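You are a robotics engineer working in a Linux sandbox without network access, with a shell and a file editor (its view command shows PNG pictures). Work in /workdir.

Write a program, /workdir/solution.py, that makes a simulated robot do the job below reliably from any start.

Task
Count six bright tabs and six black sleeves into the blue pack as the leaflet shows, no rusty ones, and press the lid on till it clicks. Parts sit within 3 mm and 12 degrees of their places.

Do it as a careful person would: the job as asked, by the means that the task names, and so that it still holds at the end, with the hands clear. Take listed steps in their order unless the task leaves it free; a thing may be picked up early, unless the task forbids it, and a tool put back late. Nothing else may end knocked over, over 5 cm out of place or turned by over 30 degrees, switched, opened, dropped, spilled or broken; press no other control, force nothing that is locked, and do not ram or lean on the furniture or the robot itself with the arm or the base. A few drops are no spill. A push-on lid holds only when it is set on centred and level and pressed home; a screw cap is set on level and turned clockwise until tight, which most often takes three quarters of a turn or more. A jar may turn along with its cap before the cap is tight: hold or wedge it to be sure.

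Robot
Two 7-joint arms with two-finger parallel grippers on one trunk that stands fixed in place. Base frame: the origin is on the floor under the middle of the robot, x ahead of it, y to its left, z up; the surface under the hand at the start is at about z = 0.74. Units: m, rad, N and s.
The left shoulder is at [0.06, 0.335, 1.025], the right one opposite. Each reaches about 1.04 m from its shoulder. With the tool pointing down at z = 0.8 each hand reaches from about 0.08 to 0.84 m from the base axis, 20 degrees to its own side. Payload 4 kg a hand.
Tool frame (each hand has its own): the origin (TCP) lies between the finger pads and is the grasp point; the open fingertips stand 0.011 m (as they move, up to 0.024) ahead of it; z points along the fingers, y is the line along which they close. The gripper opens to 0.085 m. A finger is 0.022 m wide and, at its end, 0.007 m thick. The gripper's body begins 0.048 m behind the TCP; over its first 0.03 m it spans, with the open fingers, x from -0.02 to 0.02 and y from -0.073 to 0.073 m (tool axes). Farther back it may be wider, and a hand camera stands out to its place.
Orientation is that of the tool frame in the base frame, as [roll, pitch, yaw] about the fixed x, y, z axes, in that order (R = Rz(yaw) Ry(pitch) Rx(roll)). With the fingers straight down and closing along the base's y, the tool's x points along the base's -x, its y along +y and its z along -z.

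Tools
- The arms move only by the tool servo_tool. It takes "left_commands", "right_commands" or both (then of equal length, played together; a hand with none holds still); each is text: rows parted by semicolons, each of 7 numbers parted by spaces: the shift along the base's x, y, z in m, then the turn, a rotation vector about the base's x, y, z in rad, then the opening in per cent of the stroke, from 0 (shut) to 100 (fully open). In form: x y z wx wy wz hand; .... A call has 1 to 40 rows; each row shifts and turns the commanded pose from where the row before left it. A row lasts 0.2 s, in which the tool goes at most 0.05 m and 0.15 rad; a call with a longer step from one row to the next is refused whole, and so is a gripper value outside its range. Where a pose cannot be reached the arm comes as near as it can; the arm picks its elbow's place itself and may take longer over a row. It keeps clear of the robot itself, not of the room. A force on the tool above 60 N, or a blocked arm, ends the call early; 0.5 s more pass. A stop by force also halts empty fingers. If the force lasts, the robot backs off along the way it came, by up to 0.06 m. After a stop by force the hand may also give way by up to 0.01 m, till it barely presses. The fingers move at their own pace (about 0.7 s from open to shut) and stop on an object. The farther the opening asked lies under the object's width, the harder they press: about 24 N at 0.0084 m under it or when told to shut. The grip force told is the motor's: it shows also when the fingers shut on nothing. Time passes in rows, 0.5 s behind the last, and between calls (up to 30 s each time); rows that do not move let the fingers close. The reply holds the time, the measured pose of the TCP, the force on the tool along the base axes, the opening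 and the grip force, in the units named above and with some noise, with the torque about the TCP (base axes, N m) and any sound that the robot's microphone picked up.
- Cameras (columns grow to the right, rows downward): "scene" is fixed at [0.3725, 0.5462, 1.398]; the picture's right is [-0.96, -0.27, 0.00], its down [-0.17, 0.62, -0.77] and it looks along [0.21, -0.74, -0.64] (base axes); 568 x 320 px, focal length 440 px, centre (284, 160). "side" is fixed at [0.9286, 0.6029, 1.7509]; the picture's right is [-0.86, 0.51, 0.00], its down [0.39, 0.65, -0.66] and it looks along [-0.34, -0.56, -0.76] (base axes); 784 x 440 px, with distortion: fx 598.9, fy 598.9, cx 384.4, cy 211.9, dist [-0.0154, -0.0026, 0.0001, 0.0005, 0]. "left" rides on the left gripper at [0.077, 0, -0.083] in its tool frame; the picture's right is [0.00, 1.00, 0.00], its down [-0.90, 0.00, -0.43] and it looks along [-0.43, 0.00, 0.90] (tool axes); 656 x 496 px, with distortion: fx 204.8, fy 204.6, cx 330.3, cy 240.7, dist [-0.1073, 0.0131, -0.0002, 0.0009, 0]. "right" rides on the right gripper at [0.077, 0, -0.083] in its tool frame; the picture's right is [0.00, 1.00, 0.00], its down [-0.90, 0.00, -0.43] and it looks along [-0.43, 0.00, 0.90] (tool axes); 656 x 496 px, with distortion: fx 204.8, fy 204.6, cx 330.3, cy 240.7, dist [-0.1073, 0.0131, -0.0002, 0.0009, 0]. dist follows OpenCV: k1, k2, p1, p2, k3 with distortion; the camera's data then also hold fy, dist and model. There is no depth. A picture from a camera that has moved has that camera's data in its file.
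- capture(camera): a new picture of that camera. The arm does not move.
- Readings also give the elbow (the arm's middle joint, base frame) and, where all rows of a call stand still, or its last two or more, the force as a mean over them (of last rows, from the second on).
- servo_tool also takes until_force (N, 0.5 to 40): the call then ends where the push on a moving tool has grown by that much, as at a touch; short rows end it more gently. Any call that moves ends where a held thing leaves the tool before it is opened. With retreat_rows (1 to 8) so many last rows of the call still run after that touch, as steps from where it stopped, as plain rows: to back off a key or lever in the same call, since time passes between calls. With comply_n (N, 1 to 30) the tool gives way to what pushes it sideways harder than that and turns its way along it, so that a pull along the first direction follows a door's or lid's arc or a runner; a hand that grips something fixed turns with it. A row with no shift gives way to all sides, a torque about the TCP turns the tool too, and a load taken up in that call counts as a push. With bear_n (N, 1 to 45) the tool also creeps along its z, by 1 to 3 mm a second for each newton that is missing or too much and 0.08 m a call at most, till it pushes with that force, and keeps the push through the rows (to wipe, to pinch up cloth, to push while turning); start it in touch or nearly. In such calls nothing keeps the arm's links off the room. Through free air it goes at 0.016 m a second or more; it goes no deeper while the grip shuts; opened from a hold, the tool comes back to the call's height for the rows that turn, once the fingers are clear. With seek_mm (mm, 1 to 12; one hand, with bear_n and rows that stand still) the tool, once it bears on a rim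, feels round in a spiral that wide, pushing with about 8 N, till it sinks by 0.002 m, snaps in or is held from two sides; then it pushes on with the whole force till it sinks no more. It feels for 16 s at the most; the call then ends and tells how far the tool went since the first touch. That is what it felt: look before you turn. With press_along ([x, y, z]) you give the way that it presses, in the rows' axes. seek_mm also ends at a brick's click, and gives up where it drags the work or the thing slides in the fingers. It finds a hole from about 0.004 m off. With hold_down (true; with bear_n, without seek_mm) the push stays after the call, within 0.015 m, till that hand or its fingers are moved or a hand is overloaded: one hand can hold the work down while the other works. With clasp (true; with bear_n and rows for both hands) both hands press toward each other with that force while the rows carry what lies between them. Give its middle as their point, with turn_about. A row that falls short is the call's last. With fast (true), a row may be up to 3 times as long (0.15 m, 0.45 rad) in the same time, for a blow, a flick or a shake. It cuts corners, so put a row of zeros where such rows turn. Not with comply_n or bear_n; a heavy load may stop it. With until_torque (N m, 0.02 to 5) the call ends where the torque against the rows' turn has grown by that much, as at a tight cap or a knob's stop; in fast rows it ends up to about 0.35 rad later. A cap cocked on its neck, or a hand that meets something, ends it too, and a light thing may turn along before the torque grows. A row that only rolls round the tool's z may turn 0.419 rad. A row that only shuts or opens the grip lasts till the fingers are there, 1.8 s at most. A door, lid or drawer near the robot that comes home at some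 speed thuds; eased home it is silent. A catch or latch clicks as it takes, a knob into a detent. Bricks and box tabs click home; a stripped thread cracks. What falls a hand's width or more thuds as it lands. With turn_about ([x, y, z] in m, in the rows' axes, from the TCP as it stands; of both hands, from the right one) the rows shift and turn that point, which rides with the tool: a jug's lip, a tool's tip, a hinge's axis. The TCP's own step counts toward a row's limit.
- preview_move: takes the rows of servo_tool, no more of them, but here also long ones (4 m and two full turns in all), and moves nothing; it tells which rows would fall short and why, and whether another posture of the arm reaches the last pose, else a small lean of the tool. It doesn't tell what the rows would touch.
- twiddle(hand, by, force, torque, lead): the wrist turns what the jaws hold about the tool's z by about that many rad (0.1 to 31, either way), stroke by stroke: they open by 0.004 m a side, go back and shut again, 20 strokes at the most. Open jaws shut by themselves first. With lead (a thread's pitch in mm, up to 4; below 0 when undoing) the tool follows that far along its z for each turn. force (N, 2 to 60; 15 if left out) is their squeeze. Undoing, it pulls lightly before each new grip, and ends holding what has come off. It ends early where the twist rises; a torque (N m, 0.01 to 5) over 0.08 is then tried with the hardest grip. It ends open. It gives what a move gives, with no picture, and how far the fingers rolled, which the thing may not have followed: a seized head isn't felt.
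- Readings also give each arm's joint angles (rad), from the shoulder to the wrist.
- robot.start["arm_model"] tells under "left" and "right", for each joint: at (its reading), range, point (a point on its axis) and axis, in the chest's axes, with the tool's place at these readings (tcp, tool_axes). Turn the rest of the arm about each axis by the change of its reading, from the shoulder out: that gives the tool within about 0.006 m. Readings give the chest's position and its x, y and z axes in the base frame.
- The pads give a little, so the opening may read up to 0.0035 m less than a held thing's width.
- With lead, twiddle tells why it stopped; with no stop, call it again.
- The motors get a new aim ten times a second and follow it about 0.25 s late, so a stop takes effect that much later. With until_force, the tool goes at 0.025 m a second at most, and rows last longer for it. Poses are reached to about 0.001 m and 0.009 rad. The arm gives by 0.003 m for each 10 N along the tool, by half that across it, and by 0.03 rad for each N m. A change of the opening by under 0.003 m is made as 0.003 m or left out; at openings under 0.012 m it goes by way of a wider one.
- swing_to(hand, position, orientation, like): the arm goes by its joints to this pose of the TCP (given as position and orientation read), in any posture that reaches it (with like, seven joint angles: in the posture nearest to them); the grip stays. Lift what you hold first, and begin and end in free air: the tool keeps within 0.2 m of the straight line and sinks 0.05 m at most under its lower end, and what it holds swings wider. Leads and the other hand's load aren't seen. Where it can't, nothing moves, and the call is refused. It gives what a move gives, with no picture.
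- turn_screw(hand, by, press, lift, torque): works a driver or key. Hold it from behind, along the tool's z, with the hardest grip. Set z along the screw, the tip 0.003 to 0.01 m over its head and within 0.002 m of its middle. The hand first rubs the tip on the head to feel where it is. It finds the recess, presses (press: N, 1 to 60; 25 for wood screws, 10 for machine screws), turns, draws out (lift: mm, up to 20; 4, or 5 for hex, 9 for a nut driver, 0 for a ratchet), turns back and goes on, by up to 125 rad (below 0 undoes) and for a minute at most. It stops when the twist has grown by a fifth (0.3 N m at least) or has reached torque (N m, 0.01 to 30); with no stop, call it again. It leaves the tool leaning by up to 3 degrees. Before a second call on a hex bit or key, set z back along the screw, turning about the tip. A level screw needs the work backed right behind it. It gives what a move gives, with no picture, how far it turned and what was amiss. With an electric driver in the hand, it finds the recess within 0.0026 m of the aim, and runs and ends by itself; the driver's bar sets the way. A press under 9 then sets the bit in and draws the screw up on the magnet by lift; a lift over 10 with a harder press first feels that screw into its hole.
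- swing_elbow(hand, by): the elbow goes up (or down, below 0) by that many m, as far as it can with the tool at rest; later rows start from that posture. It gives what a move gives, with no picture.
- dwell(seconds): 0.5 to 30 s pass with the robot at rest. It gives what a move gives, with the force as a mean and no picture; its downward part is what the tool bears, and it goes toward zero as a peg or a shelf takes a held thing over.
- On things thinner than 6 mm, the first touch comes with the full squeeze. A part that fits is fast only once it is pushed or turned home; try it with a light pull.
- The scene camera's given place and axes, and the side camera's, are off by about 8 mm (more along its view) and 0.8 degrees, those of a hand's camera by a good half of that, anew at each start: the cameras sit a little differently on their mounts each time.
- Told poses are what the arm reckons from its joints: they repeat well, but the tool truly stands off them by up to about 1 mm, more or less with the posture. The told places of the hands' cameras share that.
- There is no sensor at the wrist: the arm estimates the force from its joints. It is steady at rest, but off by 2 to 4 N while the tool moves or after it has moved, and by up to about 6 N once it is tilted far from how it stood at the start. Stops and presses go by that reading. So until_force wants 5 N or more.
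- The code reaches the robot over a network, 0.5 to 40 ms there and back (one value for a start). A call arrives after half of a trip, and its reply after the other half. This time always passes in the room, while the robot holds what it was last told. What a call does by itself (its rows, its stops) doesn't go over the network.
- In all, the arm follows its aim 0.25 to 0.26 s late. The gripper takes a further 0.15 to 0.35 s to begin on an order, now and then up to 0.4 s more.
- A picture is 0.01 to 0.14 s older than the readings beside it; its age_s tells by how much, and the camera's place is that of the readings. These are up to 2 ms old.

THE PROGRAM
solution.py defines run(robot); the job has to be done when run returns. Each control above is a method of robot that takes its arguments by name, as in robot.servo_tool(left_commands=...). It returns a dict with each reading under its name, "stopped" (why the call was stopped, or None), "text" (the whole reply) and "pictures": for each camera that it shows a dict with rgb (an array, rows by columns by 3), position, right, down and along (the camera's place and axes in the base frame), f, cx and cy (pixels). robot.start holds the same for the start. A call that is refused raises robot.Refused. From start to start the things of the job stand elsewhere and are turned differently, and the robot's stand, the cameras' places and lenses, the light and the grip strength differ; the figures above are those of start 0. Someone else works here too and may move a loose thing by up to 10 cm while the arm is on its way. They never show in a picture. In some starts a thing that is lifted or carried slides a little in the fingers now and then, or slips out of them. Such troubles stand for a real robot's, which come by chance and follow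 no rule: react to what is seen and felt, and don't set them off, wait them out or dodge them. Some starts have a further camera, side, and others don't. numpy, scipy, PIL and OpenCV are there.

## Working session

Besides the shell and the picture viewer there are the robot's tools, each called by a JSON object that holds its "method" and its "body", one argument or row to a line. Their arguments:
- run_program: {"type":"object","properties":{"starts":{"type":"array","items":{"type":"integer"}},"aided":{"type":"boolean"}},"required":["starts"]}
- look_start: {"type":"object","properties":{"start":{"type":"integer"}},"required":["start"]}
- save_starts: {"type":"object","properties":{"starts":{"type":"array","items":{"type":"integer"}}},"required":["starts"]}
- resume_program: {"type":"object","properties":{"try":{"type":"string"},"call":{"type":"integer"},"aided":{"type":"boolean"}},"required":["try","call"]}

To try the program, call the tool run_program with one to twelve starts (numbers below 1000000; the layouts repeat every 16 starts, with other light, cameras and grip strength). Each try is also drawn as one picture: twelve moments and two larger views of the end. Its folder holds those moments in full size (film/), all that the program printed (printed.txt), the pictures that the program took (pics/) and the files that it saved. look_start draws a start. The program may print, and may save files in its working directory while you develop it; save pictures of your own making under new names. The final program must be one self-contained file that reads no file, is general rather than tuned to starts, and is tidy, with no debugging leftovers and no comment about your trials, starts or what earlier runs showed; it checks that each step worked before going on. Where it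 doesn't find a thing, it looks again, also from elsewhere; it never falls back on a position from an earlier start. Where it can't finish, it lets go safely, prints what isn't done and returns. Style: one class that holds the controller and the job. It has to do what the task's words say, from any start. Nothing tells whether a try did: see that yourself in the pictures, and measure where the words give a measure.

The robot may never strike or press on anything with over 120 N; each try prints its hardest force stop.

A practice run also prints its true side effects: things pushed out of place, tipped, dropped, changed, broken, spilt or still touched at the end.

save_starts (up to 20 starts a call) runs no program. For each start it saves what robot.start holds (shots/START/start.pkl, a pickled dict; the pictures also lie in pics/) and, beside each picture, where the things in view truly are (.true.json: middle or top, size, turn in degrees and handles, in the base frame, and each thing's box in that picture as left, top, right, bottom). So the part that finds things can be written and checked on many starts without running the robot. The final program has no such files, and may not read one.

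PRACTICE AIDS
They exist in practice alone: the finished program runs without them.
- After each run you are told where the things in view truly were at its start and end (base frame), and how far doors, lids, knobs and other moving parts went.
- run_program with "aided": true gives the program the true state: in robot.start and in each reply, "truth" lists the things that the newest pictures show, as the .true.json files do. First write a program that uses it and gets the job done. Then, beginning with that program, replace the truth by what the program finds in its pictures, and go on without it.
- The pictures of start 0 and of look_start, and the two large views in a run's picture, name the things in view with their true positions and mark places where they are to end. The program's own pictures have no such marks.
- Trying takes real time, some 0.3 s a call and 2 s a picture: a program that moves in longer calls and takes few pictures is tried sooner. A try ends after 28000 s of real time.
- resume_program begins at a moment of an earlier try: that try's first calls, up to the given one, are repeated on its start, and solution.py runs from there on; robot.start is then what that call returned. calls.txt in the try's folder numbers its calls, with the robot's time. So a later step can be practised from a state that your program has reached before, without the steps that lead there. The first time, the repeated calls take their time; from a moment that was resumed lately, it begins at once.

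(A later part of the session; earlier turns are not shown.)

```bash
cd /workdir && cat src/3_job.py
```

```text
SURVEY = [(0.2, -0.03, 0.9, 0.3), (0.2, 0.1, 0.9, 0.3), (0.0, 0.1, 0.9, 0.15), (0.0, -0.03, 0.9, 0.15)]
CLOSE_LOOKS = [(0.03, 0.0, 0.82, 0.15), (0.09, -0.03, 0.82, 3.6)]
WIDER_SURVEY = [(0.3, 0.1, 0.88, 1.0), (0.3, -0.05, 0.9, 4.6), (0.25, -0.2, 0.92, 2.4), (0.05, -0.15, 0.92, 3.0),
                (0.08, 0.08, 0.88, 1.8)]


class Packer:
    """The controller of both arms, and the job. A step that doesn't work out raises RuntimeError."""

    def __init__(self, robot):
        self.robot, self.state = robot, robot.start
        self.gap = dict.fromkeys(SIDE, OPEN)
        self.working = None
        self.sounds = ""
        self.correction, self.camera = {}, {}
        self.board = self.pack = self.lid = None
        self.tabs, self.sleeves = [], []
        self.slots, self.pockets = [False] * len(COLUMNS), [False] * len(COLUMNS)
        self.closed = False

    # Moving and sensing

    def tool(self, hand):
        return frame(self.state[hand + "_position"],
                     Rotation.from_euler("xyz", self.state[hand + "_orientation"]).as_rotvec())

    def play(self, hand, rows, **limits):
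        """Plays rows of shifts and turns; tells whether they all ran."""
        for first in range(0, len(rows), 40):
            text = ";".join(" ".join(f"{value:.6f}" for value in (*row, 100 * self.gap[hand] / OPEN))
                            for row in rows[first:first + 40])
            self.state = self.robot.servo_tool(**{hand + "_commands": text}, **limits)
            self.sounds += str(self.state.get("heard", ""))
            if self.state["stopped"]:
                return False
        return True

    def move(self, hand, *targets, step=0.035):
        """Goes through some poses, and makes sure of arriving at the last."""
        for _ in range(3):
            poses = [self.tool(hand)]
            for target in targets:
                poses += path(hand, poses[-1], target, step)
            rows = [np.r_[(b - a)[:3, 3], turn_of(b @ inverse(a))] for a, b in zip(poses, poses[1:])]
            if not self.play(hand, rows + [np.zeros(6)]):
                raise RuntimeError(f"the {hand} arm was stopped on its way")
            miss = inverse(targets[-1]) @ self.tool(hand)
            if np.linalg.norm(miss[:3, 3]) < 0.003 and np.linalg.norm(turn_of(miss)) < 0.025:
                return
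            targets = targets[-1:]
        raise RuntimeError(f"the {hand} arm fell short")

    def travel(self, hand, target):
        """Goes up, across above everything on the table, and down to a pose; the other arm makes room first."""
        if self.working not in (None, hand):
            self.park(self.working)
        self.working = hand
        above = [raised(pose, TRAVEL_Z - pose[2, 3]) for pose in (self.tool(hand), target) if pose[2, 3] < TRAVEL_Z]
        self.move(hand, *above, target)

    def park(self, hand):
        """Brings an arm to rest in front of its shoulder, open and with its elbow up."""
        rest = flat(0.40, SIDE[hand] * 0.27, 1.0, SIDE[hand] * np.pi / 2) @ DOWN
        if self.working == hand:
            self.travel(hand, rest)
            self.working = None
        if np.abs(np.subtract(self.state[hand + "_joint angles"], ELBOW_UP)).max() > 0.5:
            self.state = self.robot.swing_to(hand=hand, position=rest[:3, 3].tolist(), like=ELBOW_UP,
                                             orientation=Rotation.from_matrix(rest[:3, :3]).as_euler("xyz").tolist())

    def line_up(self, hand, target):
        """Moves to a pose, then trims the fingertips' place by the arm's smallest steps."""
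        self.move(hand, target, step=0.01)
        for _ in range(3):
            miss = np.round(apply(target, (0, 0, 0.035)) - apply(self.tool(hand), (0, 0, 0.035)), 3)[:2]
            if not miss.any():
                break
            self.play(hand, [np.r_[miss, np.zeros(4)], np.zeros(6)])

    def lower(self, hand, target, beyond=0.0, step=0.0015):
        """Goes straight down to a pose's height, or beyond, till it touches; gives the height that is left."""
        depth = self.tool(hand)[2, 3] - target[2, 3] + beyond
        count = max(int(np.ceil(depth / step)), 1)
        self.play(hand, [(0, 0, -depth / count, 0, 0, 0)] * count + [np.zeros(6)], until_force=6)
        return self.tool(hand)[2, 3] - target[2, 3]

    def lift(self, hand, height):
        self.move(hand, raised(self.tool(hand), height), step=0.006)

    def grip(self, hand, gap):
        self.gap[hand] = gap
        self.play(hand, np.zeros((3, 6)))

    def holds(self, hand, thing):
        width = self.state[hand + "_finger_gap"]
        return max(2 * thing.half[1] - 0.003, 0.0003) < width < 2 * thing.half[1] + 0.004

    def look(self, hand):
        view = make_view(self.robot.capture(camera=hand)["pictures"][hand])
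        view.mount = inverse(self.tool(hand)) @ view.told
        view.gap = self.state[hand + "_finger_gap"]
        return self.corrected(hand, view) if hand in self.correction else view

    def corrected(self, hand, view):
        view.pose = view.told @ self.correction[hand]
        hide_fingers(view, view.mount @ self.correction[hand], view.gap)
        return view

    def tour(self, hand, stops):
        """Views from stops over the hand's half of the board, each as distance from the middle, v, z and twist."""
        side, views = SIDE[hand], []
        self.gap[hand] = OPEN
        for u, v, z, twist in stops:
            self.travel(hand, within_reach(hand, self.board @ flat(-side * u, v, z, np.pi / 2 + side * twist) @ DOWN))
            views.append(self.look(hand))
        return views

    # Finding things

    def find_board(self):
        """Finds the board roughly in the first pictures, else from above with each hand."""
        spots = [spot_board(make_view(picture)) for picture in self.state["pictures"].values()]
        for hand in ("right", "left"):
            self.park(hand)
        for hand, x in product(SIDE, (0.45, 0.6)):
            if max(score for score, _ in spots) < 0.6:
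                self.travel(hand, flat(x, SIDE[hand] * 0.15, 1.0, SIDE[hand] * 0.3) @ DOWN)
                spots.append(spot_board(self.look(hand)))
        score, self.board = max(spots, key=lambda spot: spot[0])
        if score < 0.4:
            raise RuntimeError("the work board wasn't found")

    def calibrate_camera(self, hand):
        """Finds how a hand's camera sits and where exactly the board is; gives the views taken for that."""
        views = []
        for stops in (SURVEY + CLOSE_LOOKS, WIDER_SURVEY):
            views += self.tour(hand, stops)
            mount = frame(np.mean([view.mount[:3, 3] for view in views], axis=0),
                          np.mean([turn_of(view.mount) for view in views], axis=0))
            result = calibrate(views, mount, views[0].gap, self.board)
            if result:
                self.correction[hand], self.board = result
                self.camera[hand] = (mount @ self.correction[hand])[:3, 3]
                self.pack = self.board @ flat(0, PACK_V)
                return [self.corrected(hand, view) for view in views]
        raise RuntimeError(f"the {hand} camera doesn't make out the work board")

    def take_stock(self, views=None):
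        """Looks over the whole work place, and more widely if something is missing."""
        hands = sorted(SIDE, key=lambda hand: hand != self.working)
        views = registered(views or [view for hand in hands for view in self.tour(hand, SURVEY)], self.board)
        self.lid = None
        for wider in (*reversed(hands), None):
            for guess in guess_lid(views, self.board):
                if not self.lid:
                    views += registered(self.look_for_lid(guess), self.board)
            self.tabs = find_tabs(views, self.board)
            self.sleeves = find_sleeves(views, self.board)
            if wider is None or self.lid and len(self.sleeves) >= self.pockets.count(False):
                return
            views += registered(self.tour(wider, WIDER_SURVEY), self.board)

    def look_for_lid(self, guess):
        """Looks closely at a place where the lid may be; gives the views taken."""
        hand = "left" if guess[1, 3] > 0 else "right"
        u, v, _ = apply(inverse(self.board), guess[:3, 3])
        views = self.tour(hand, [(-SIDE[hand] * min(u, 0.33), min(v, 0.1), z, twist) for z, twist in ((0.86, 0.4), (0.84, 1.6))])
        self.lid = find_lid(views, guess, self.board)
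        return views

    # Planning

    def seat(self, column, v, half):
        return self.pack @ flat(COLUMNS[column], v, PACK_SEAT_Z + half[2])

    def next_seats(self, row, v, half):
        """For each hand, the empty place of a row that is nearest to its side, both ways round."""
        empty = np.flatnonzero(np.logical_not(row))
        return {"left": turned([self.seat(empty[0], v, half)], 2), "right": turned([self.seat(empty[-1], v, half)], 2)}

    def column_of(self, pose):
        return np.argmin(np.abs(np.subtract(COLUMNS, (inverse(self.pack) @ pose)[0, 3])))

    def loose_things(self, but):
        packed = [SimpleNamespace(pose=self.seat(column, v, half), half=half)
                  for row, v, half in ((self.slots, SLOT_V, TAB_HALF), (self.pockets, POCKET_V, SLEEVE_HALF))
                  for column in np.flatnonzero(row)]
        return [thing for thing in (*packed, *self.tabs, *self.sleeves, self.lid) if thing and thing is not but]

    def judge(self, thing, gap):
        """A function that rates a hand's pose at work on a thing: infinite if out of reach or in collision."""
        boxes, fixed, loose = hand_boxes(gap), fixtures(self.board), self.loose_things(but=thing)

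        def effort(hand, pose):
            awkward = strain(hand, pose)
            if awkward == np.inf or clearance(pose, boxes, fixed) < 0.0005:
                return np.inf
            room = clearance(pose, boxes, loose)
            lean = np.linalg.norm(pose[:2, 2]) + 2 * abs(pose[2, 1])
            return awkward + 3 * lean + 5 * np.exp(-room / 0.003) if room > 0.0015 else np.inf

        return effort

    def plan(self, thing, holds, goals, gap):
        """The easiest hand and hold for taking a thing to one of some goals; None if there is no way."""
        effort, best = self.judge(thing, gap), None
        picks = [(effort(hand, thing.pose @ hold) + 0.2 * (hand != self.working)
                  + np.linalg.norm(apply(hold, (0, 0, 0.024))) / thing.half.max(), hand, hold)
                 for hand in SIDE for hold in holds]
        for first, hand, hold in sorted(picks, key=lambda pick: pick[0]):
            if first >= (best.first + 0.5 if best else np.inf):
                break
            for goal in goals[hand]:
                cost = first + effort(hand, goal @ hold)
                if cost < (best.cost if best else np.inf):
                    best = SimpleNamespace(cost=cost, first=first, hand=hand, hold=hold, goal=goal, gap=gap)
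        return best

    def free_spots(self, thing, height):
        """Poses on the bare table in front of the board where a thing has room to be set down."""
        spots = [self.board @ flat(u, v, TABLE_Z + height)
                 for u in np.arange(-4, 5) * 0.05 for v in np.array([-0.145, -0.19]) - thing.half[1]]
        box, others = (np.zeros((1, 3)), thing.half[None]), self.loose_things(but=thing)
        return [spot for spot in spots if clearance(spot, box, others) > 0.03
                and all(strain(hand, spot @ aimed((0, 0, 0), -np.pi / 2)) < np.inf for hand in SIDE)]

    # Handling

    def hover(self, way, pose, height=0.025):
        """Brings the hand above a thing's pose, in the planned hold, and looks."""
        self.travel(way.hand, raised(pose @ way.hold, height))
        return self.look(way.hand)

    def pick(self, way, thing):
        """Closes the hand that hovers over a thing on it."""
        hand, target = way.hand, thing.pose @ way.hold
        self.line_up(hand, raised(target, 0.02))
        if self.lower(hand, target, step=0.003) > 0.002:
            raise RuntimeError("the fingers met something on their way down")
        self.grip(hand, max(2 * thing.half[1] - 0.008, 0))
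        if not self.holds(hand, thing):
            raise RuntimeError("the fingers found nothing to hold")

    def release(self, way):
        self.grip(way.hand, max(way.gap, 0.014))
        self.lift(way.hand, 0.03)

    def set_down(self, way, thing):
        """Carries the held thing to a free spot."""
        target = way.goal @ way.hold
        self.lift(way.hand, 0.02)
        self.travel(way.hand, raised(target, 0.015))
        if not self.holds(way.hand, thing):
            raise RuntimeError("a part slipped from the fingers")
        self.lower(way.hand, target, beyond=0.0005)
        self.release(way)
        thing.pose = way.goal

    def insert(self, way, thing, depth):
        """Carries the held thing to the pack and lowers it into its place, feeling for that if it catches."""
        hand, place = way.hand, inverse(self.pack) @ way.goal
        self.lift(hand, 0.02)
        seen = sight(self.hover(way, way.goal, depth + 0.02), self.pack, PACK_EDGES)
        pack = self.pack if seen is None else seen
        for du, dv in ((0, 0), (0.0015, 0), (-0.0015, 0), (0, 0.0015), (0, -0.0015), (0.003, 0), (-0.003, 0)):
            if not self.holds(hand, thing):
                raise RuntimeError("a part slipped from the fingers")
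            target = pack @ flat(du, dv) @ place @ way.hold
            self.line_up(hand, raised(target, depth + 0.005))
            if self.lower(hand, target, beyond=0.003) < 0.004:
                self.release(way)
                return
            self.lift(hand, 0.004)
        raise RuntimeError("a part doesn't go into its place")

    # The job

    def pack_tab(self):
        goals = self.next_seats(self.slots, SLOT_V, TAB_HALF)
        ways = [(self.plan(tab, TAB_GRASPS, goals, 0.008), tab) for tab in self.tabs if not tab.rusty]
        way, tab = min([pair for pair in ways if pair[0]], key=lambda pair: pair[0].cost, default=(None, None))
        if not way:
            raise RuntimeError("no bright tab is within reach")
        self.gap[way.hand] = way.gap
        board = sight(self.hover(way, tab.pose), self.board, RACK_EDGES)
        if board is None:
            raise RuntimeError("the rack isn't where it was")
        tab.pose = board @ inverse(self.board) @ tab.pose
        self.pick(way, tab)
        self.tabs = [other for other in self.tabs if other is not tab]
        self.insert(way, tab, DECK_Z - PACK_SEAT_Z)
        self.inspect(way.hand, self.column_of(way.goal))
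        self.slots[self.column_of(way.goal)] = True

    def inspect(self, hand, column):
        side = SIDE[hand]
        self.gap[hand] = 0.05
        self.travel(hand, within_reach(hand, self.pack @ flat(COLUMNS[column] - side * 0.02, 0, 0.83, np.pi / 2 + side * 0.7) @ DOWN))
        return self.look(hand)

    def look_down_on(self, sleeve):
        """Measures which way a standing sleeve's oval lies, with a camera right above it."""
        effort, options = self.judge(None, OPEN), []
        for hand, yaw, lean in product(SIDE, np.arange(16) * np.pi / 8, (-0.2, -0.33)):
            pose = aimed((0, 0, 0.797), yaw, lean, gap=OPEN)
            pose[:2, 3] += (sleeve.pose[:3, 3] - apply(pose, self.camera[hand]))[:2]
            options.append((effort(hand, pose) + (hand != self.working), hand, pose))
        cost, hand, pose = min(options, key=lambda option: option[0])
        if cost < np.inf:
            self.gap[hand] = OPEN
            self.travel(hand, pose)
            self.refit(sleeve, self.look(hand), turn=True)

    def refit(self, sleeve, view, turn=False):
        """Corrects a sleeve's pose from a close view."""
        foot = sleeve.pose[:3, 3] - UP * SLEEVE_HALF[2 if sleeve.standing else 1]
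        if sleeve.standing:
            seen = fit_standing([view], foot)
        else:
            seen = fit_lying([view], foot, yaw_of(sleeve.pose @ inverse(LYING)))
        if seen.share < 0.6 or distance(seen.pose, sleeve.pose) > 0.005:
            raise RuntimeError("a sleeve isn't where it was")
        sleeve.pose[:2, 3] = seen.pose[:2, 3]
        if turn or not sleeve.standing:
            sleeve.pose[:3, :3] = seen.pose[:3, :3]

    def pick_sleeve(self, way, sleeve):
        self.gap[way.hand] = 0.03
        self.refit(sleeve, self.hover(way, sleeve.pose, 0.04))
        self.grip(way.hand, way.gap)
        self.pick(way, sleeve)

    def pack_sleeve(self):
        if not self.sleeves:
            raise RuntimeError("no more sleeves were found")
        goals = self.next_seats(self.pockets, POCKET_V, SLEEVE_HALF)
        ways = [(self.plan(sleeve, SLEEVE_GRASPS, goals, 0.015), sleeve) for sleeve in self.sleeves if sleeve.standing]
        way, sleeve = min([pair for pair in ways if pair[0]], key=lambda pair: pair[0].cost + 2 * (pair[0].hand != self.working), default=(None, None))
        if not way:
            self.prepare_sleeve()
            return
        if self.working not in (None, way.hand):
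            self.park(self.working)
        self.working = way.hand
        self.look_down_on(sleeve)
        way = self.plan(sleeve, SLEEVE_GRASPS, goals, 0.015)
        if way:
            self.pick_sleeve(way, sleeve)
            self.sleeves = [other for other in self.sleeves if other is not sleeve]
            self.insert(way, sleeve, DECK_Z - PACK_SEAT_Z)
            self.inspect(way.hand, self.column_of(way.goal))
            self.pockets[self.column_of(way.goal)] = True

    def prepare_sleeve(self):
        """Fetches a sleeve that can't go straight into the pack to a free spot, or stands it up there."""
        for sleeve in sorted(self.sleeves, key=lambda found: not found.standing):
            upright = dict.fromkeys(SIDE, turned(self.free_spots(sleeve, SLEEVE_HALF[2]), 12))
            way = self.plan(sleeve, FETCH_GRASPS if sleeve.standing else RAISING_GRASPS, upright, 0.018)
            if not way and not sleeve.standing:
                effort = self.judge(sleeve, 0.018)
                spots = [spot @ LYING for spot in turned(self.free_spots(sleeve, SLEEVE_HALF[1]), 12)]
                ease = [min(effort(hand, spot @ hold) for hand in SIDE for hold in RAISING_GRASPS) for spot in spots]
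                way = self.plan(sleeve, LYING_GRASPS, dict.fromkeys(SIDE, [spots[i] for i in np.argsort(ease)[:12]]), 0.018)
            if way:
                self.pick_sleeve(way, sleeve)
                self.set_down(way, sleeve)
                sleeve.standing = way.goal[2, 2] > 0.5
                return
        raise RuntimeError("no sleeve is within reach")

    def pick_lid(self, way):
        self.gap[way.hand] = way.gap
        views = [self.hover(way, self.lid.pose, height) for height in (0.07, 0.035)]
        seen = find_lid(views, self.lid.pose, self.board)
        if not seen or distance(seen.pose, self.lid.pose) > 0.008:
            raise RuntimeError("the lid isn't where it was")
        self.lid = seen
        self.pick(way, self.lid)

    def put_lid_on(self):
        if not self.lid:
            raise RuntimeError("the lid wasn't found")
        way = self.plan(self.lid, LID_GRASPS, dict.fromkeys(SIDE, turned([self.pack @ flat(0, 0, LID_SEAT_Z + LID_HALF[2])], 2)), 0.072)
        if way:
            self.pick_lid(way)
            self.sounds = ""
            self.insert(way, self.lid, DECK_Z - LID_SEAT_Z)
            self.press_lid(way.hand)
            return
        way = self.plan(self.lid, LID_FETCH_GRASPS, dict.fromkeys(SIDE, turned(self.free_spots(self.lid, LID_HALF[2]), 2)), 0.072)
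        if not way:
            raise RuntimeError("the lid is out of reach")
        self.pick_lid(way)
        self.set_down(way, self.lid)

    def press_lid(self, hand):
        self.grip(hand, 0)
        top = within_reach(hand, self.pack @ aimed((0, 0, LID_SEAT_Z + 2 * LID_HALF[2]), np.pi / 2 * (1 + SIDE[hand])))
        self.move(hand, raised(top, 0.008))
        self.lower(hand, top, beyond=0.004)
        for force in (15, 30, 45):
            self.play(hand, np.zeros((8, 6)), bear_n=force, press_along=[0, 0, -1])
            if "snap" in self.sounds or "click" in self.sounds:
                self.closed = True
                break
        self.lift(hand, 0.03)

    def work(self):
        self.find_board()
        self.take_stock([view for hand in SIDE for view in self.calibrate_camera(hand)])
        setbacks = 0
        for _ in range(40):
            try:
                if not all(self.slots):
                    self.pack_tab()
                elif not all(self.pockets):
                    self.pack_sleeve()
                elif not self.closed:
                    self.put_lid_on()
                else:
                    break
            except RuntimeError as trouble:
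                print(trouble)
                setbacks += 1
                if self.working:
                    self.grip(self.working, min(self.state[self.working + "_finger_gap"] + 0.01, OPEN))
                    self.lift(self.working, 0.04)
                self.take_stock()
                if setbacks > 2:
                    break
        self.park(self.working)


def run(robot):
    Packer(robot).work()
```

```bash
cd /workdir && cat dev/build.sh dev/wrap.py dev/main.py dev/rec.py dev/show.py dev/tv.py dev/t5.py
```

```text
#!/bin/sh
# usage: build.sh [dev files...]   (no args: final)
cd /workdir
if [ $# -eq 0 ]; then cat src/[1-9]*.py > solution.py; else cat src/[1-9]*.py dev/wrap.py "$@" > solution.py; fi
python3 -m py_compile solution.py && rm -rf __pycache__


import pickle as _pk, time as _time
np.set_printoptions(precision=2, suppress=True, linewidth=220)
def LOG(*a):
    print(*a, file=open('log.txt', 'a'))
class Rec:
    def __init__(s, r):
        s.r, s.start, s.Refused, s.n, s.truth = r, r.start, r.Refused, 0, r.start.get('truth')
        s.f = open('rec.pkl', 'wb'); s.save('start', {}, r.start)
    def save(s, name, kw, o):
        o = dict(o)
        if o.get('pictures'):
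            o['pictures'] = {c: {**p, 'rgb': cv2.imencode('.png', p['rgb'], [cv2.IMWRITE_PNG_COMPRESSION, 1])[1]} for c, p in o['pictures'].items()}
        _pk.dump((name, kw, o), s.f); s.f.flush()
    def __getattr__(s, name):
        def call(**kw):
            s.n += 1
            try: o = getattr(s.r, name)(**kw)
            except s.Refused as e:
                LOG(f'  #{s.n} {name} REFUSED', e); s.save(name, kw, {'refused': str(e)}); raise
            s.save(name, kw, o)
            if o.get('truth'): s.truth = o['truth']
            h = kw.get('hand') or kw.get('camera') or ('left' if 'left_commands' in kw else 'right')
            if 'time_s' in o:
                extra = {k: v for k, v in o.items() if not k.startswith(('left', 'right', 'chest', 'stopped')) and k not in ('stopped', 'text', 'time_s', 'pictures', 'truth')}
                LOG(f'  #{s.n} {name[:5]} {h[0]} t={o["time_s"]}', o[h + '_position'], 'F', o.get(h + '_mean force', o[h + '_force']), 'gap', o[h + '_finger_gap'], o[h + '_grasp_force'],
                    {k: v for k, v in kw.items() if 'comm' not in k and name == 'servo_tool'} or '', (o['stopped'] or '').replace('the force on the tool changed by as much as was asked','FORCE').split('; the commanded')[0], extra or '')
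            else: LOG(f'  #{s.n} {name} {h}', o['text'][:200] if name != 'capture' else '')
            return o
        return call


def _fmt(c, t):
    if t is None: return 'None'
    P = inverse(c.board) @ t.pose
    if not getattr(t, 'standing', True): P = P @ inverse(LYING)
    return f"({P[0,3]*1000:.1f},{P[1,3]*1000:.1f},{P[2,3]*1000:.1f},y{np.degrees(yaw_of(P)):.0f}{'' if getattr(t,'standing',True) else ' L'} s{getattr(t,'share',0):.2f})"
def _truth(c, key):
    return ' '.join('(%.1f,%.1f,%.0f,y%.0f,t%d)' % (*(apply(inverse(c.board), t['centre']) * 1000), t['yaw'] - np.degrees(yaw_of(c.board)), t['tilt']) for t in (c.robot.truth or []) if key in t['name'])
def _trace(name):
    f = getattr(Packer, name)
    def g(c, *a, **k):
        LOG('>', name, *[f'{x.hand} cost{x.cost:.1f} lean{np.degrees(np.arccos(-.99999*(x.goal@x.hold)[2,2])):.0f}' if hasattr(x, 'hold') else _fmt(c, x) if hasattr(x, 'half') else x for x in a if not isinstance(x, (list, np.ndarray)) and not hasattr(x, 'grey')])
        try: out = f(c, *a, **k)
        except RuntimeError as e:
            LOG('!!', name, e); raise
        if name == 'take_stock':
            LOG('= stock', ''.join('R' if t.rusty else 'b' for t in c.tabs), *[_fmt(c, s) for s in c.sleeves], 'lid', _fmt(c, c.lid)); LOG('= truth', _truth(c, 'sleeve'), 'lid', _truth(c, 'lid'))
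        if name == 'refit': LOG('= refit', _fmt(c, a[0]))
        if name == 'pick_lid': LOG('= lid', _fmt(c, c.lid), _truth(c, 'lid'))
        if name in ('pack_tab', 'pack_sleeve', 'put_lid_on', 'take_stock'):
            _pk.dump({k: v for k, v in vars(c).items() if k not in ('robot', 'state')}, open(f'state_{c.robot.n}.pkl', 'wb'))
        return out
    setattr(Packer, name, g)
for _n in list(vars(Packer)):
    if callable(getattr(Packer, _n)) and _n not in '__init__ tool play move travel grip holds look corrected seat next_seats column_of loose_things judge plan free_spots lift hover line_up lower'.split(): _trace(_n)
def run(robot):
    c = Packer(Rec(robot)); t0 = _time.process_time()
    c.work()
    print('slots', sum(c.slots), 'pockets', sum(c.pockets), 'closed', c.closed, 'cpu', round(_time.process_time() - t0))
import pickle,cv2
def records(d):
    f=open(d+'/rec.pkl','rb'); out=[]
    while True:
        try: out.append(pickle.load(f))
        except EOFError: return out
def decode(o):
    o=dict(o)
    if o.get('pictures'): o['pictures']={c:{**p,'rgb':cv2.imdecode(p['rgb'],1)} for c,p in o['pictures'].items()}
    return o
import sys,pickle,cv2,numpy as np
def load(f):
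    if f.endswith('.pkl'):
        o=pickle.load(open(f,'rb')); return list(o['pictures'].values())[0]['rgb'][:,:,::-1]
    return cv2.imread(f)
if __name__=='__main__':
    out=sys.argv[1]; sc=float(sys.argv[2]); crop=eval(sys.argv[3]); cols=int(sys.argv[4])
    ims=[]
    for f in sys.argv[5:]:
        im=load(f)
        if crop: im=im[crop[1]:crop[3],crop[0]:crop[2]]
        im=cv2.resize(im,None,fx=sc,fy=sc,interpolation=cv2.INTER_CUBIC)
        cv2.putText(im,f[-24:],(3,12),0,0.4,(0,255,255),1)
        ims.append(im)
    while len(ims)%cols: ims.append(ims[0]*0)
    cv2.imwrite(out,np.vstack([np.hstack(ims[i:i+cols]) for i in range(0,len(ims),cols)]))
import sys,glob,pickle,time
exec(open('src/1_vision.py').read())
np.set_printoptions(precision=1,suppress=True,linewidth=200)
def raw(f):
    o=pickle.load(open(f,'rb')); h=list(o['pictures'])[0]; v=make_view(o['pictures'][h]); s=o['state']
    T=frame(s[h+'_position']); T[:3,:3]=Rotation.from_euler('xyz',s[h+'_orientation']).as_matrix()
    v.tool=T; v.gap=s[h+'_finger_gap']; v.hand=h; v.truth=o.get('truth'); v.name=f.split('/')[-1][:-4]; v.rgb=o['pictures'][h]['rgb']
    return v
def dataset(d,verbose=False):
    V={v.name:v for v in map(raw,sorted(glob.glob(d+'/*.pkl')))}
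    cf='dev/cal_'+d.split('/')[-1]+'.cache'
    if verbose or not glob.glob(cf):
        st=pickle.load(open('shots/%d/start.pkl'%(int(d.split('start')[1])%16),'rb'))
        t=time.time(); sp=[spot_board(make_view(st['pictures'][c])) for c in ('right','left','scene')]; t1=time.time()-t
        board=max(sp[:2],key=lambda s:s[0])[1]; cal={}
        pk=[t for v in V.values() for t in v.truth if t['name']=='blue pack'][0]
        out=f'{d[-7:]} {[round(s[0],2) for s in sp]} {(apply(board,[0,PACK_V,0])-pk["centre"])[:2]*1000}'
        for h in ('right','left'):
            vs=[v for v in V.values() if v.hand==h and v.name[:3] in('sur','cal') and v.gap>.08]
            ms=[inverse(v.tool)@v.told for v in vs]; mount=frame(np.mean([m[:3,3] for m in ms],0),np.mean([turn_of(m) for m in ms],0))
            t=time.time(); corr,board=calibrate(vs,mount,vs[0].gap,board); cal[h]=(mount,corr)
            out+=f' | {corr[:3,3]*1000}{turn_of(corr)*1000} pack {(apply(board,[0,PACK_V,0])-pk["centre"])[:2]*1000} {np.degrees(yaw_of(board)):.2f}'
        print(out,round(t1,1),round(time.time()-t,1))
        pickle.dump((cal,board),open(cf,'wb'))
    cal,board=pickle.load(open(cf,'rb'))
    for v in V.values():
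        m,c=cal[v.hand]; v.pose=v.told@c; hide_fingers(v,m@c,v.gap)
    return V,board
DS=sorted(glob.glob('runs/00[56]_start*'))
if __name__=='__main__':
    for d in DS: dataset(d,True)
exec(open('dev/t_sl.py').read().split("if __name__=='__main__':\n  for")[0])
exec(open('src/2_reach.py').read()); exec(open('src/3_job.py').read())
class Dry(Packer):
    def d(s,w,t,tag):
        T=t.pose@w.hold; s.out+=f' {tag}{w.hand[0]}{np.degrees(np.arccos(-T[2,2]*.99999)):.0f}:{w.cost:.1f}'; s.working=w.hand
    def hover(s,*a): pass
    def pick(s,w,t): s.d(w,t,'T')
    def pick_sleeve(s,w,t): s.d(w,t,'S' if t.standing else 'Ly')
    def pick_lid(s,w): s.d(w,s.lid,'LID')
    def insert(s,w,t,d): s.out+='>%d'%np.argmin(np.abs(np.array(COLUMNS)-(inverse(s.pack)@w.goal)[0,3]))
    def set_down(s,w,t): t.pose=w.goal; s.out+='>stage'
    def inspect(s,*a): pass
    def park(s,*a): pass
    def look_down_on(s,*a): pass
    def press_lid(s,*a): s.closed=True
sight=lambda v,p,e:p
for d in DS:
    if sys.argv[1:] and d[-2:] not in sys.argv[1:]: continue
    V,board=dataset(d); vs=[v for v in V.values() if v.name.startswith(('sur','lid_a')) or v.name[-2:] in('_0','_3') and v.name[:3]=='cal']
    c=Dry(SimpleNamespace(start={})); c.board=board; c.pack=board@flat(0,PACK_V); c.out=''
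    vs=registered(vs,board); c.tabs=find_tabs(vs,board); c.sleeves=find_sleeves(vs,board); c.lid=find_lid([V['lid_a'],V['lid_b']],guess_lid(vs,board)[0],board)
    print(d[-2:],''.join('R' if t.rusty else 'b' for t in c.tabs),len(c.sleeves),end='')
    t=time.time()
    try:
        for i in range(25):
            if not all(c.slots): c.pack_tab()
            elif c.sleeves: c.pack_sleeve()
            elif not c.closed: c.put_lid_on()
    except RuntimeError as e: c.out+=' !! '+str(e)
    print(c.out,round(time.time()-t))
```

{"method": "run_program", "body": {
  "starts": [0,1,4,9],
  "aided": true
}}

```text
start 0: the program ran to its end; ended at 214 s after 145 calls; force stops 0; side effects: none; picture: runs/010_start0/film.png
truly, at the start (base frame, m): bright steel tab middle [0.616, 0.158, 0.764], turned -93.0 degrees; black plastic sleeve middle [0.746, 0.126, 0.759], turned 126.0 degrees; black plastic sleeve middle [0.511, -0.006, 0.75], turned -22.0 degrees; bright steel tab middle [0.663, 0.102, 0.764], turned -93.0 degrees; black plastic sleeve middle [0.579, 0.15, 0.759], turned -87.0 degrees; black plastic sleeve middle [0.761, -0.034, 0.75], turned -63.0 degrees; black plastic sleeve middle [0.56, -0.292, 0.759], turned -106.0 degrees; black plastic sleeve middle [0.524, -0.158, 0.759], turned -37.0 degrees; clear pack lid middle [0.715, -0.154, 0.765], turned -112.0 degrees; rusty reject tab middle [0.612, 0.087, 0.764], turned -93.0 degrees; blue pack middle [0.607, -0.08, 0.755], turned -93.0 degrees; counting work board middle [0.637, -0.082, 0.75], turned -93.0 degrees
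truly, at the end (base frame, m): bright steel tab middle [0.616, 0.158, 0.764], turned -93.0 degrees; black plastic sleeve middle [0.746, 0.126, 0.759], turned 126.0 degrees; bright steel tab middle [0.61, 0.051, 0.764], turned -93.0 degrees; black plastic sleeve middle [0.511, -0.006, 0.75], turned -22.0 degrees; bright steel tab middle [0.663, 0.102, 0.764], turned -93.0 degrees; black plastic sleeve middle [0.579, 0.15, 0.759], turned -87.0 degrees; black plastic sleeve middle [0.761, -0.034, 0.75], turned -63.0 degrees; bright steel tab middle [0.619, -0.14, 0.765], turned -93.0 degrees; bright steel tab middle [0.59, -0.283, 0.764], turned -93.0 degrees; black plastic sleeve middle [0.56, -0.292, 0.759], turned -106.0 degrees; black plastic sleeve middle [0.524, -0.158, 0.759], turned -37.0 degrees; bright steel tab middle [0.638, -0.304, 0.764], turned -93.0 degrees; clear pack lid middle [0.715, -0.154, 0.765], turned -112.0 degrees; rusty reject tab middle [0.643, -0.232, 0.764], turned -93.0 degrees; rusty reject tab middle [0.612, 0.087, 0.764], turned -93.0 degrees; blue pack middle [0.607, -0.08, 0.755], turned -93.0 degrees
the right arm was stopped on its way
the fingers found nothing to hold
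the fingers found nothing to hold
slots 1 pockets 0 closed False cpu 16

start 1: the program ran to its end; ended at 552 s after 350 calls; force stops 0; side effects: none; picture: runs/010_start1/film.png
truly, at the start (base frame, m): bright steel tab middle [0.587, 0.211, 0.764], turned -86.0 degrees; black plastic sleeve middle [0.694, 0.15, 0.759], turned 138.0 degrees; black plastic sleeve middle [0.519, 0.13, 0.759], turned 156.0 degrees; bright steel tab middle [0.641, 0.16, 0.764], turned -86.0 degrees; black plastic sleeve middle [0.509, -0.04, 0.75], turned 109.0 degrees; black plastic sleeve middle [0.757, -0.089, 0.75], turned 66.0 degrees; black plastic sleeve middle [0.743, -0.212, 0.759], turned -94.0 degrees; black plastic sleeve middle [0.541, -0.137, 0.759], turned 25.0 degrees; clear pack lid middle [0.713, 0.008, 0.765], turned -84.0 degrees; rusty reject tab middle [0.592, 0.139, 0.764], turned -86.0 degrees; blue pack middle [0.608, -0.027, 0.755], turned -86.0 degrees; counting work board middle [0.637, -0.025, 0.75], turned -86.0 degrees
truly, at the end (base frame, m): bright steel tab middle [0.618, 0.034, 0.765], turned -86.0 degrees; black plastic sleeve middle [0.594, -0.015, 0.762], turned 95.0 degrees; bright steel tab middle [0.619, 0.01, 0.765], turned -86.0 degrees; black plastic sleeve middle [0.591, 0.032, 0.762], turned 94.0 degrees; bright steel tab middle [0.621, -0.013, 0.765], turned -86.0 degrees; black plastic sleeve middle [0.592, 0.008, 0.762], turned 94.0 degrees; black plastic sleeve middle [0.596, -0.039, 0.762], turned -86.0 degrees; bright steel tab middle [0.625, -0.084, 0.765], turned -86.0 degrees; bright steel tab middle [0.624, -0.061, 0.765], turned -86.0 degrees; black plastic sleeve middle [0.596, -0.062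, 0.762], turned -87.0 degrees; black plastic sleeve middle [0.598, -0.085, 0.762], turned 93.0 degrees; bright steel tab middle [0.622, -0.037, 0.765], turned -86.0 degrees; clear pack lid middle [0.714, 0.008, 0.765], turned -84.0 degrees; rusty reject tab middle [0.592, 0.139, 0.764], turned -86.0 degrees; rusty reject tab middle [0.662, -0.173, 0.764], turned -86.0 degrees; blue pack middle [0.607, -0.026, 0.755], turned -86.0 degrees
the fingers found nothing to hold
the fingers found nothing to hold
the fingers found nothing to hold
slots 6 pockets 6 closed False cpu 23

start 4: the program crashed; ended at 49 s after 24 calls; force stops 0; side effects: none; picture: runs/010_start4/film.png
truly, at the start (base frame, m): bright steel tab middle [0.686, 0.121, 0.764], turned -97.0 degrees; black plastic sleeve middle [0.781, 0.182, 0.75], turned -172.0 degrees; bright steel tab middle [0.673, 0.013, 0.764], turned -97.0 degrees; black plastic sleeve middle [0.835, 0.04, 0.744], turned 83.0 degrees; bright steel tab middle [0.729, 0.061, 0.764], turned -97.0 degrees; black plastic sleeve middle [0.606, -0.131, 0.759], turned -149.0 degrees; black plastic sleeve middle [0.617, -0.217, 0.759], turned -86.0 degrees; bright steel tab middle [0.639, -0.283, 0.764], turned -97.0 degrees; bright steel tab middle [0.635, -0.318, 0.764], turned -97.0 degrees; black plastic sleeve middle [0.623, -0.06, 0.759], turned -27.0 degrees; black plastic sleeve middle [0.708, -0.021, 0.759], turned -9.0 degrees; bright steel tab middle [0.683, -0.342, 0.764], turned -97.0 degrees; clear pack lid middle [0.767, -0.228, 0.765], turned -108.0 degrees; rusty reject tab middle [0.678, 0.049, 0.764], turned -97.0 degrees; rusty reject tab middle [0.691, -0.27, 0.764], turned -97.0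 degrees; blue pack middle [0.663, -0.117, 0.755], turned -97.0 degrees
truly, at the end (base frame, m): bright steel tab middle [0.686, 0.121, 0.764], turned -97.0 degrees; black plastic sleeve middle [0.781, 0.182, 0.75], turned -172.0 degrees; bright steel tab middle [0.673, 0.013, 0.764], turned -97.0 degrees; black plastic sleeve middle [0.835, 0.04, 0.744], turned 83.0 degrees; bright steel tab middle [0.729, 0.061, 0.764], turned -97.0 degrees; black plastic sleeve middle [0.606, -0.131, 0.759], turned -149.0 degrees; black plastic sleeve middle [0.617, -0.217, 0.759], turned -86.0 degrees; bright steel tab middle [0.639, -0.283, 0.764], turned -97.0 degrees; bright steel tab middle [0.635, -0.318, 0.764], turned -97.0 degrees; black plastic sleeve middle [0.623, -0.06, 0.759], turned -27.0 degrees; black plastic sleeve middle [0.708, -0.021, 0.759], turned -9.0 degrees; bright steel tab middle [0.683, -0.342, 0.764], turned -97.0 degrees; clear pack lid middle [0.767, -0.228, 0.765], turned -108.0 degrees; counted pack leaflet middle [0.956, -0.123, 0.873], turned -99.0 degrees; counting work board middle [0.693, -0.121, 0.75], turned -97.0 degrees; blue pack middle [0.663, -0.117, 0.755], turned -97.0 degrees
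Traceback (most recent call last):
  File "solution.py", line 1138, in run
    c.work()
    ~~~~~~^^
  File "solution.py", line 1123, in g
    try: out = f(c, *a, **k)
               ~^^^^^^^^^^^^
  File "solution.py", line 1053, in work
    self.take_stock([view for hand in SIDE for view in self.calibrate_camera(hand)])
                                                       ~~~~~~~~~~~~~~~~~~~~~^^^^^^
  File "solution.py", line 1123, in g
    try: out = f(c, *a, **k)
               ~^^^^^^^^^^^^
  File "solution.py", line 789, in calibrate_camera
    raise RuntimeError(f"the {hand} camera doesn't make out the work board")
RuntimeError: the left camera doesn't make out the work board

start 9: the program ran to its end; ended at 628 s after 382 calls; force stops 0; side effects: none; picture: runs/010_start9/film.png
truly, at the start (base frame, m): bright steel tab middle [0.674, 0.107, 0.764], turned -94.0 degrees; black plastic sleeve middle [0.641, -0.23, 0.759], turned 29.0 degrees; black plastic sleeve middle [0.52, -0.177, 0.75], turned -2.0 degrees; bright steel tab middle [0.72, 0.05, 0.764], turned -94.0 degrees; black plastic sleeve middle [0.748, 0.049, 0.759], turned -13.0 degrees; black plastic sleeve middle [0.742, -0.261, 0.759], turned 34.0 degrees; black plastic sleeve middle [0.603, -0.085, 0.759], turned -84.0 degrees; black plastic sleeve middle [0.572, -0.122, 0.744], turned 76.0 degrees; clear pack lid middle [0.756, -0.107, 0.765], turned -82.0 degrees; rusty reject tab middle [0.669, 0.036, 0.764], turned -94.0 degrees; blue pack middle [0.663, -0.131, 0.755], turned -94.0 degrees; counting work board middle [0.693, -0.133, 0.75], turned -94.0 degrees
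truly, at the end (base frame, m): bright steel tab middle [0.68, -0.074, 0.765], turned -94.0 degrees; black plastic sleeve middle [0.644, -0.19, 0.762], turned 86.0 degrees; bright steel tab middle [0.675, -0.121, 0.765], turned -94.0 degrees; black plastic sleeve middle [0.646, -0.166, 0.762], turned 87.0 degrees; bright steel tab middle [0.679, -0.098, 0.765], turned -94.0 degrees; black plastic sleeve middle [0.653, -0.072, 0.762], turned -94.0 degrees; black plastic sleeve middle [0.649, -0.12, 0.762], turned 86.0 degrees; bright steel tab middle [0.67, -0.192, 0.765], turned -94.0 degrees; bright steel tab middle [0.672, -0.168, 0.765], turned -94.0 degrees; black plastic sleeve middle [0.648, -0.143, 0.762], turned -93.0 degrees; black plastic sleeve middle [0.65, -0.095, 0.762], turned 85.0 degrees; bright steel tab middle [0.675, -0.144, 0.765], turned -94.0 degrees; clear pack lid middle [0.485, 0.031, 0.756], turned -94.0 degrees; rusty reject tab middle [0.697, -0.283, 0.764], turned -94.0 degrees; blue pack middle [0.661, -0.132, 0.755], turned -94.0 degrees; counting work board middle [0.693, -0.133, 0.75], turned -94.0 degrees
a sleeve isn't where it was
the fingers found nothing to hold
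the fingers found nothing to hold
slots 6 pockets 6 closed False cpu 22
```

```bash
cd /workdir && ls runs/010_start0 | head -30; cut -c1-200 runs/010_start0/log.txt | sed -n '1,140p'
```

```text
calls.txt
film
film.png
log.txt
pics
printed.txt
rec.pkl
solution.py
state_113.pkl
state_144.pkl
state_31.pkl
state_47.pkl
state_81.pkl
> work
> find_board
> park right
  #1 swing r t=6.8 [0.4004, -0.27, 1.0004] F [-1.2, -0.8, 1.5] gap 0.0851 0.1   
> park left
  #2 swing l t=10.4 [0.4005, 0.2702, 1.0002] F [-0.8, 0.3, 1.2] gap 0.0851 0.0   
> calibrate_camera left
> tour left
  #3 servo l t=13.1 [0.6109, 0.1183, 0.8995] F [-0.2, 1.1, 1.3] gap 0.0851 0.1   
  #4 capture left 
  #5 servo l t=14.7 [0.7407, 0.1138, 0.9006] F [-0.6, 0.4, 0.8] gap 0.0851 0.1   
  #6 capture left 
  #7 servo l t=16.8 [0.7309, -0.0879, 0.8997] F [0.5, -0.1, -0.3] gap 0.0851 0.1   
  #8 capture left 
  #9 servo l t=18.3 [0.6009, -0.0795, 0.9005] F [-0.4, 1.1, -0.8] gap 0.0851 0.0   
  #10 capture left 
  #11 servo l t=19.7 [0.6318, -0.0516, 0.8197] F [-1.6, 0.4, 0.2] gap 0.0851 0.0   
  #12 capture left 
  #13 servo l t=25.9 [0.6047, 0.0102, 0.82] F [-0.1, 0.0, 0.3] gap 0.0851 0.0   
  #14 capture left 
> calibrate_camera right
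> tour right
> park left
  #15 servo l t=30.5 [0.4002, 0.2698, 0.9997] F [0.2, 0.6, 0.9] gap 0.0851 0.1   
  #16 servo r t=33.0 [0.5954, -0.2812, 0.9001] F [-2.2, -2.2, 0.5] gap 0.0851 0.0   
  #17 capture right 
  #18 servo r t=34.6 [0.7249, -0.2873, 0.8998] F [-2.4, -2.0, -0.6] gap 0.0851 0.1   
  #19 capture right 
  #20 servo r t=36.7 [0.7369, -0.0882, 0.9002] F [0.7, 0.0, 0.2] gap 0.0851 0.0   
  #21 capture right 
  #22 servo r t=38.3 [0.6066, -0.0815, 0.8995] F [-1.6, -1.4, 0.5] gap 0.0851 0.0   
  #23 capture right 
  #24 servo r t=39.7 [0.6355, -0.1125, 0.8196] F [0.1, -2.3, 0.2] gap 0.0851 0.0   
  #25 capture right 
  #26 servo r t=45.8 [0.6033, -0.1701, 0.8199] F [-0.9, -0.5, -0.4] gap 0.0851 0.1   
  #27 capture right 
> take_stock
> look_for_lid
> tour right
  #28 servo r t=52.4 [0.7088, -0.163, 0.8596] F [-2.3, -1.5, 2.0] gap 0.0851 0.0   
  #29 capture right 
  #30 servo r t=55.2 [0.7089, -0.1633, 0.8399] F [0.4, -1.9, 1.0] gap 0.0851 0.0   
  #31 capture right 
= stock bRbbbbRb (-213.8,96.9,759.2,y38 s1.00) (-68.5,-130.4,750.5,y86 s1.00) (-227.9,-70.9,759.2,y179 s1.00) (214.0,-64.9,759.2,y176 s0.99) (82.0,-108.0,759.2,y58 s0.99) (-55.0,120.9,750.5,y25 s0.92)
= truth (-214.2,97.0,759,y219,t0) (-69.0,-130.1,750,y71,t0) (-228.7,-71.1,759,y6,t0) (-55.4,121.1,750,y30,t0) (213.7,-64.8,759,y-13,t0) (82.0,-108.4,759,y56,t0) lid (67.1,82.0,765,y-19,t0)
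> pack_tab
  #32 servo r t=59.7 [0.5922, -0.2473, 0.8144] F [-0.5, -0.8, 0.3] gap 0.008 0.0   
  #33 capture right 
> pick right cost0.4 lean0 (167.2,-34.8,764.3,y0 s0.00)
  #34 servo r t=60.7 [0.5929, -0.2472, 0.8103] F [-0.6, -0.8, 1.0] gap 0.008 0.1   
  #35 servo r t=62.8 [0.593, -0.2473, 0.7902] F [-0.5, -1.2, 1.3] gap 0.008 0.0 {'until_force': 6}  
  #36 servo r t=64.3 [0.593, -0.2473, 0.7901] F [-0.54, -1.09, 1.33] gap 0.0008 16.3   
> insert right cost0.4 lean0 (167.2,-34.8,764.3,y0 s0.00) 0.009800000000000031
  #37 servo r t=65.8 [0.5933, -0.247, 0.8107] F [-0.4, -0.9, -1.1] gap 0.0008 16.6   
  #38 servo r t=67.9 [0.6173, -0.1398, 0.8201] F [-0.2, -1.0, 1.0] gap 0.0008 16.6   
  #39 capture right 
  #40 servo r t=69.0 [0.618, -0.1412, 0.8053] F [0.5, -2.8, 2.1] gap 0.0008 17.4   
  #41 servo r t=69.9 [0.618, -0.1404, 0.8051] F [0.1, -3.4, 1.5] gap 0.0008 16.8   
  #42 servo r t=73.0 [0.6185, -0.1401, 0.7911] F [-3.8, -1.6, 5.1] gap 0.0008 16.3 {'until_force': 6}  
> release right cost0.4 lean0
  #43 servo r t=75.0 [0.6182, -0.1401, 0.7911] F [-1.74, -0.82, -0.13] gap 0.0141 0.1   
  #44 servo r t=76.9 [0.618, -0.1397, 0.8175] F [-0.8, -1.8, 0.1] gap 0.0141 0.0   
  #45 servo r t=77.8 [0.6181, -0.1397, 0.821] F [-1.4, -2.9, -0.3] gap 0.0141 0.0   
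> inspect right 5
  #46 servo r t=80.3 [0.6023, -0.1599, 0.8297] F [-2.0, -2.1, 0.2] gap 0.05 0.1   
  #47 capture right 
> pack_tab
  #48 servo r t=83.1 [0.6398, -0.3034, 0.815] F [-1.3, -3.1, 0.6] gap 0.0076 0.0   
  #49 capture right 
> pick right cost0.8 lean0 (221.0,15.2,764.2,y0 s0.00)
  #50 servo r t=84.1 [0.6396, -0.3044, 0.8099] F [-0.7, -1.4, 0.3] gap 0.0076 0.1   
  #51 servo r t=85.0 [0.6401, -0.3032, 0.8098] F [-1.2, -2.5, 0.1] gap 0.0076 0.1   
  #52 servo r t=85.9 [0.6388, -0.3033, 0.8104] F [-1.4, -2.0, 0.5] gap 0.0076 0.1   
  #53 servo r t=86.8 [0.6397, -0.3033, 0.8104] F [-0.8, -1.3, 0.5] gap 0.0076 0.0   
  #54 servo r t=88.9 [0.6399, -0.3032, 0.7898] F [1.0, -1.6, 1.4] gap 0.0076 0.1 {'until_force': 6}  
  #55 servo r t=90.4 [0.6398, -0.3031, 0.7898] F [1.02, -1.6, 1.47] gap 0.0008 16.5   
> insert right cost0.8 lean0 (221.0,15.2,764.2,y0 s0.00) 0.009800000000000031
  #56 servo r t=91.9 [0.6401, -0.3029, 0.8095] F [-0.6, -0.8, -0.6] gap 0.0008 16.7   
  #57 servo r t=93.1 [0.6365, -0.2717, 0.8506] F [-0.9, -2.4, -1.3] gap 0.0 16.8  stopped in row 4 (right hand): the held thing left the tool 
!! insert the right arm was stopped on its way
!! pack_tab the right arm was stopped on its way
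  #58 servo r t=94.4 [0.6362, -0.2716, 0.8504] F [-1.41, -2.27, -1.3] gap 0.0101 0.1   
  #59 servo r t=96.5 [0.6365, -0.2714, 0.8909] F [1.4, -2.4, -0.8] gap 0.0101 0.0   
> take_stock
> tour right
  #60 servo r t=99.2 [0.5956, -0.2809, 0.8997] F [-0.1, -0.2, -0.7] gap 0.0847 0.0   
  #61 capture right 
  #62 servo r t=100.8 [0.7253, -0.2872, 0.9] F [0.2, -0.7, 1.5] gap 0.0847 0.1   
  #63 capture right 
  #64 servo r t=102.9 [0.7358, -0.088, 0.8998] F [-1.7, -2.7, -0.3] gap 0.0847 0.2   
  #65 capture right 
  #66 servo r t=104.4 [0.6071, -0.0814, 0.9008] F [0.5, -0.6, -0.6] gap 0.0847 0.1   
  #67 capture right 
> tour left
> park right
  #68 servo r t=107.2 [0.3996, -0.2707, 0.9995] F [-0.7, -1.7, 0.7] gap 0.0847 0.0   
  #69 servo l t=110.0 [0.6179, 0.1195, 0.8992] F [-0.9, 1.3, 0.0] gap 0.0851 0.0   
  #70 capture left 
  #71 servo l t=111.5 [0.7486, 0.1116, 0.8996] F [0.0, 1.6, -0.4] gap 0.0851 0.0   
  #72 capture left 
  #73 servo l t=113.5 [0.7362, -0.0888, 0.9013] F [-0.7, 1.1, -0.2] gap 0.0851 0.1   
  #74 capture left 
  #75 servo l t=115.0 [0.6078, -0.0805, 0.8998] F [0.6, 0.7, 1.0] gap 0.0851 0.0   
  #76 capture left 
> look_for_lid
> tour right
> park left
  #77 servo l t=118.4 [0.3999, 0.2708, 0.9993] F [0.0, -0.3, -0.1] gap 0.0851 0.1   
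  #78 servo r t=121.3 [0.7083, -0.1662, 0.8589] F [-0.5, -1.3, -0.8] gap 0.0847 0.0   
  #79 capture right 
  #80 servo r t=124.1 [0.7085, -0.1668, 0.8406] F [-0.9, -2.3, -0.2] gap 0.0847 0.0   
  #81 capture right 
= stock bRbbbbRb (82.1,-107.9,759.2,y58 s1.00) (-68.5,-130.5,750.5,y82 s1.00) (-228.0,-71.0,759.2,y5 s1.00) (214.0,-64.9,759.2,y168 s1.00) (-213.6,96.8,759.2,y40 s0.99) (-54.7,120.6,750.5,y34 s0.96) l
= truth (-214.2,97.0,759,y219,t0) (-69.0,-130.1,750,y71,t0) (-228.7,-71.1,759,y6,t0) (-55.4,121.1,750,y30,t0) (213.7,-64.8,759,y-13,t0) (82.0,-108.4,759,y56,t0) lid (67.1,82.0,765,y-19,t0)
> pack_tab
  #82 servo r t=128.3 [0.5925, -0.2478, 0.8144] F [-2.4, -1.7, 0.9] gap 0.0084 0.0   
  #83 capture right 
> pick right cost0.8 lean0 (167.0,-34.7,764.2,y0 s0.00)
  #84 servo r t=129.3 [0.5934, -0.2464, 0.8104] F [-1.8, -1.2, 1.3] gap 0.0084 0.1   
  #85 servo r t=130.2 [0.592, -0.2477, 0.8107] F [-1.3, -0.3, -0.2] gap 0.0084 0.0   
  #86 servo r t=131.1 [0.5927, -0.2464, 0.8105] F [-2.1, -1.3, -0.3] gap 0.0084 0.0   
  #87 servo r t=132.0 [0.5927, -0.2476, 0.8104] F [-1.2, -1.7, 1.4] gap 0.0084 0.1   
  #88 servo r t=134.1 [0.5927, -0.2475, 0.7897] F [-0.3, -1.5, 1.2] gap 0.0084 0.1 {'until_force': 6}  
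  #89 servo r t=135.6 [0.5927, -0.2476, 0.7897] F [-0.33, -1.38, 1.21] gap 0.0 17.6   
!! pick the fingers found nothing to hold
!! pack_tab the fingers found nothing to hold
  #90 servo r t=137.1 [0.5927, -0.2476, 0.7897] F [-0.33, -1.38, 1.19] gap 0.0101 0.1   
  #91 servo r t=139.2 [0.593, -0.2477, 0.8304] F [-1.6, -1.9, 0.2] gap 0.0101 0.0   
> take_stock
> tour right
  #92 servo r t=142.1 [0.5959, -0.2808, 0.8993] F [-1.5, -1.1, -1.5] gap 0.0851 0.1   
  #93 capture right 
  #94 servo r t=143.7 [0.7255, -0.287, 0.8999] F [-0.7, -2.8, -0.4] gap 0.0851 0.1   
  #95 capture right 
  #96 servo r t=145.6 [0.7361, -0.0878, 0.9003] F [-1.9, -0.4, 1.9] gap 0.0851 0.1   
  #97 capture right 
  #98 servo r t=147.2 [0.6065, -0.0808, 0.9004] F [-1.3, -1.9, -0.7] gap 0.0851 0.1   
  #99 capture right 
> tour left
> park right
```

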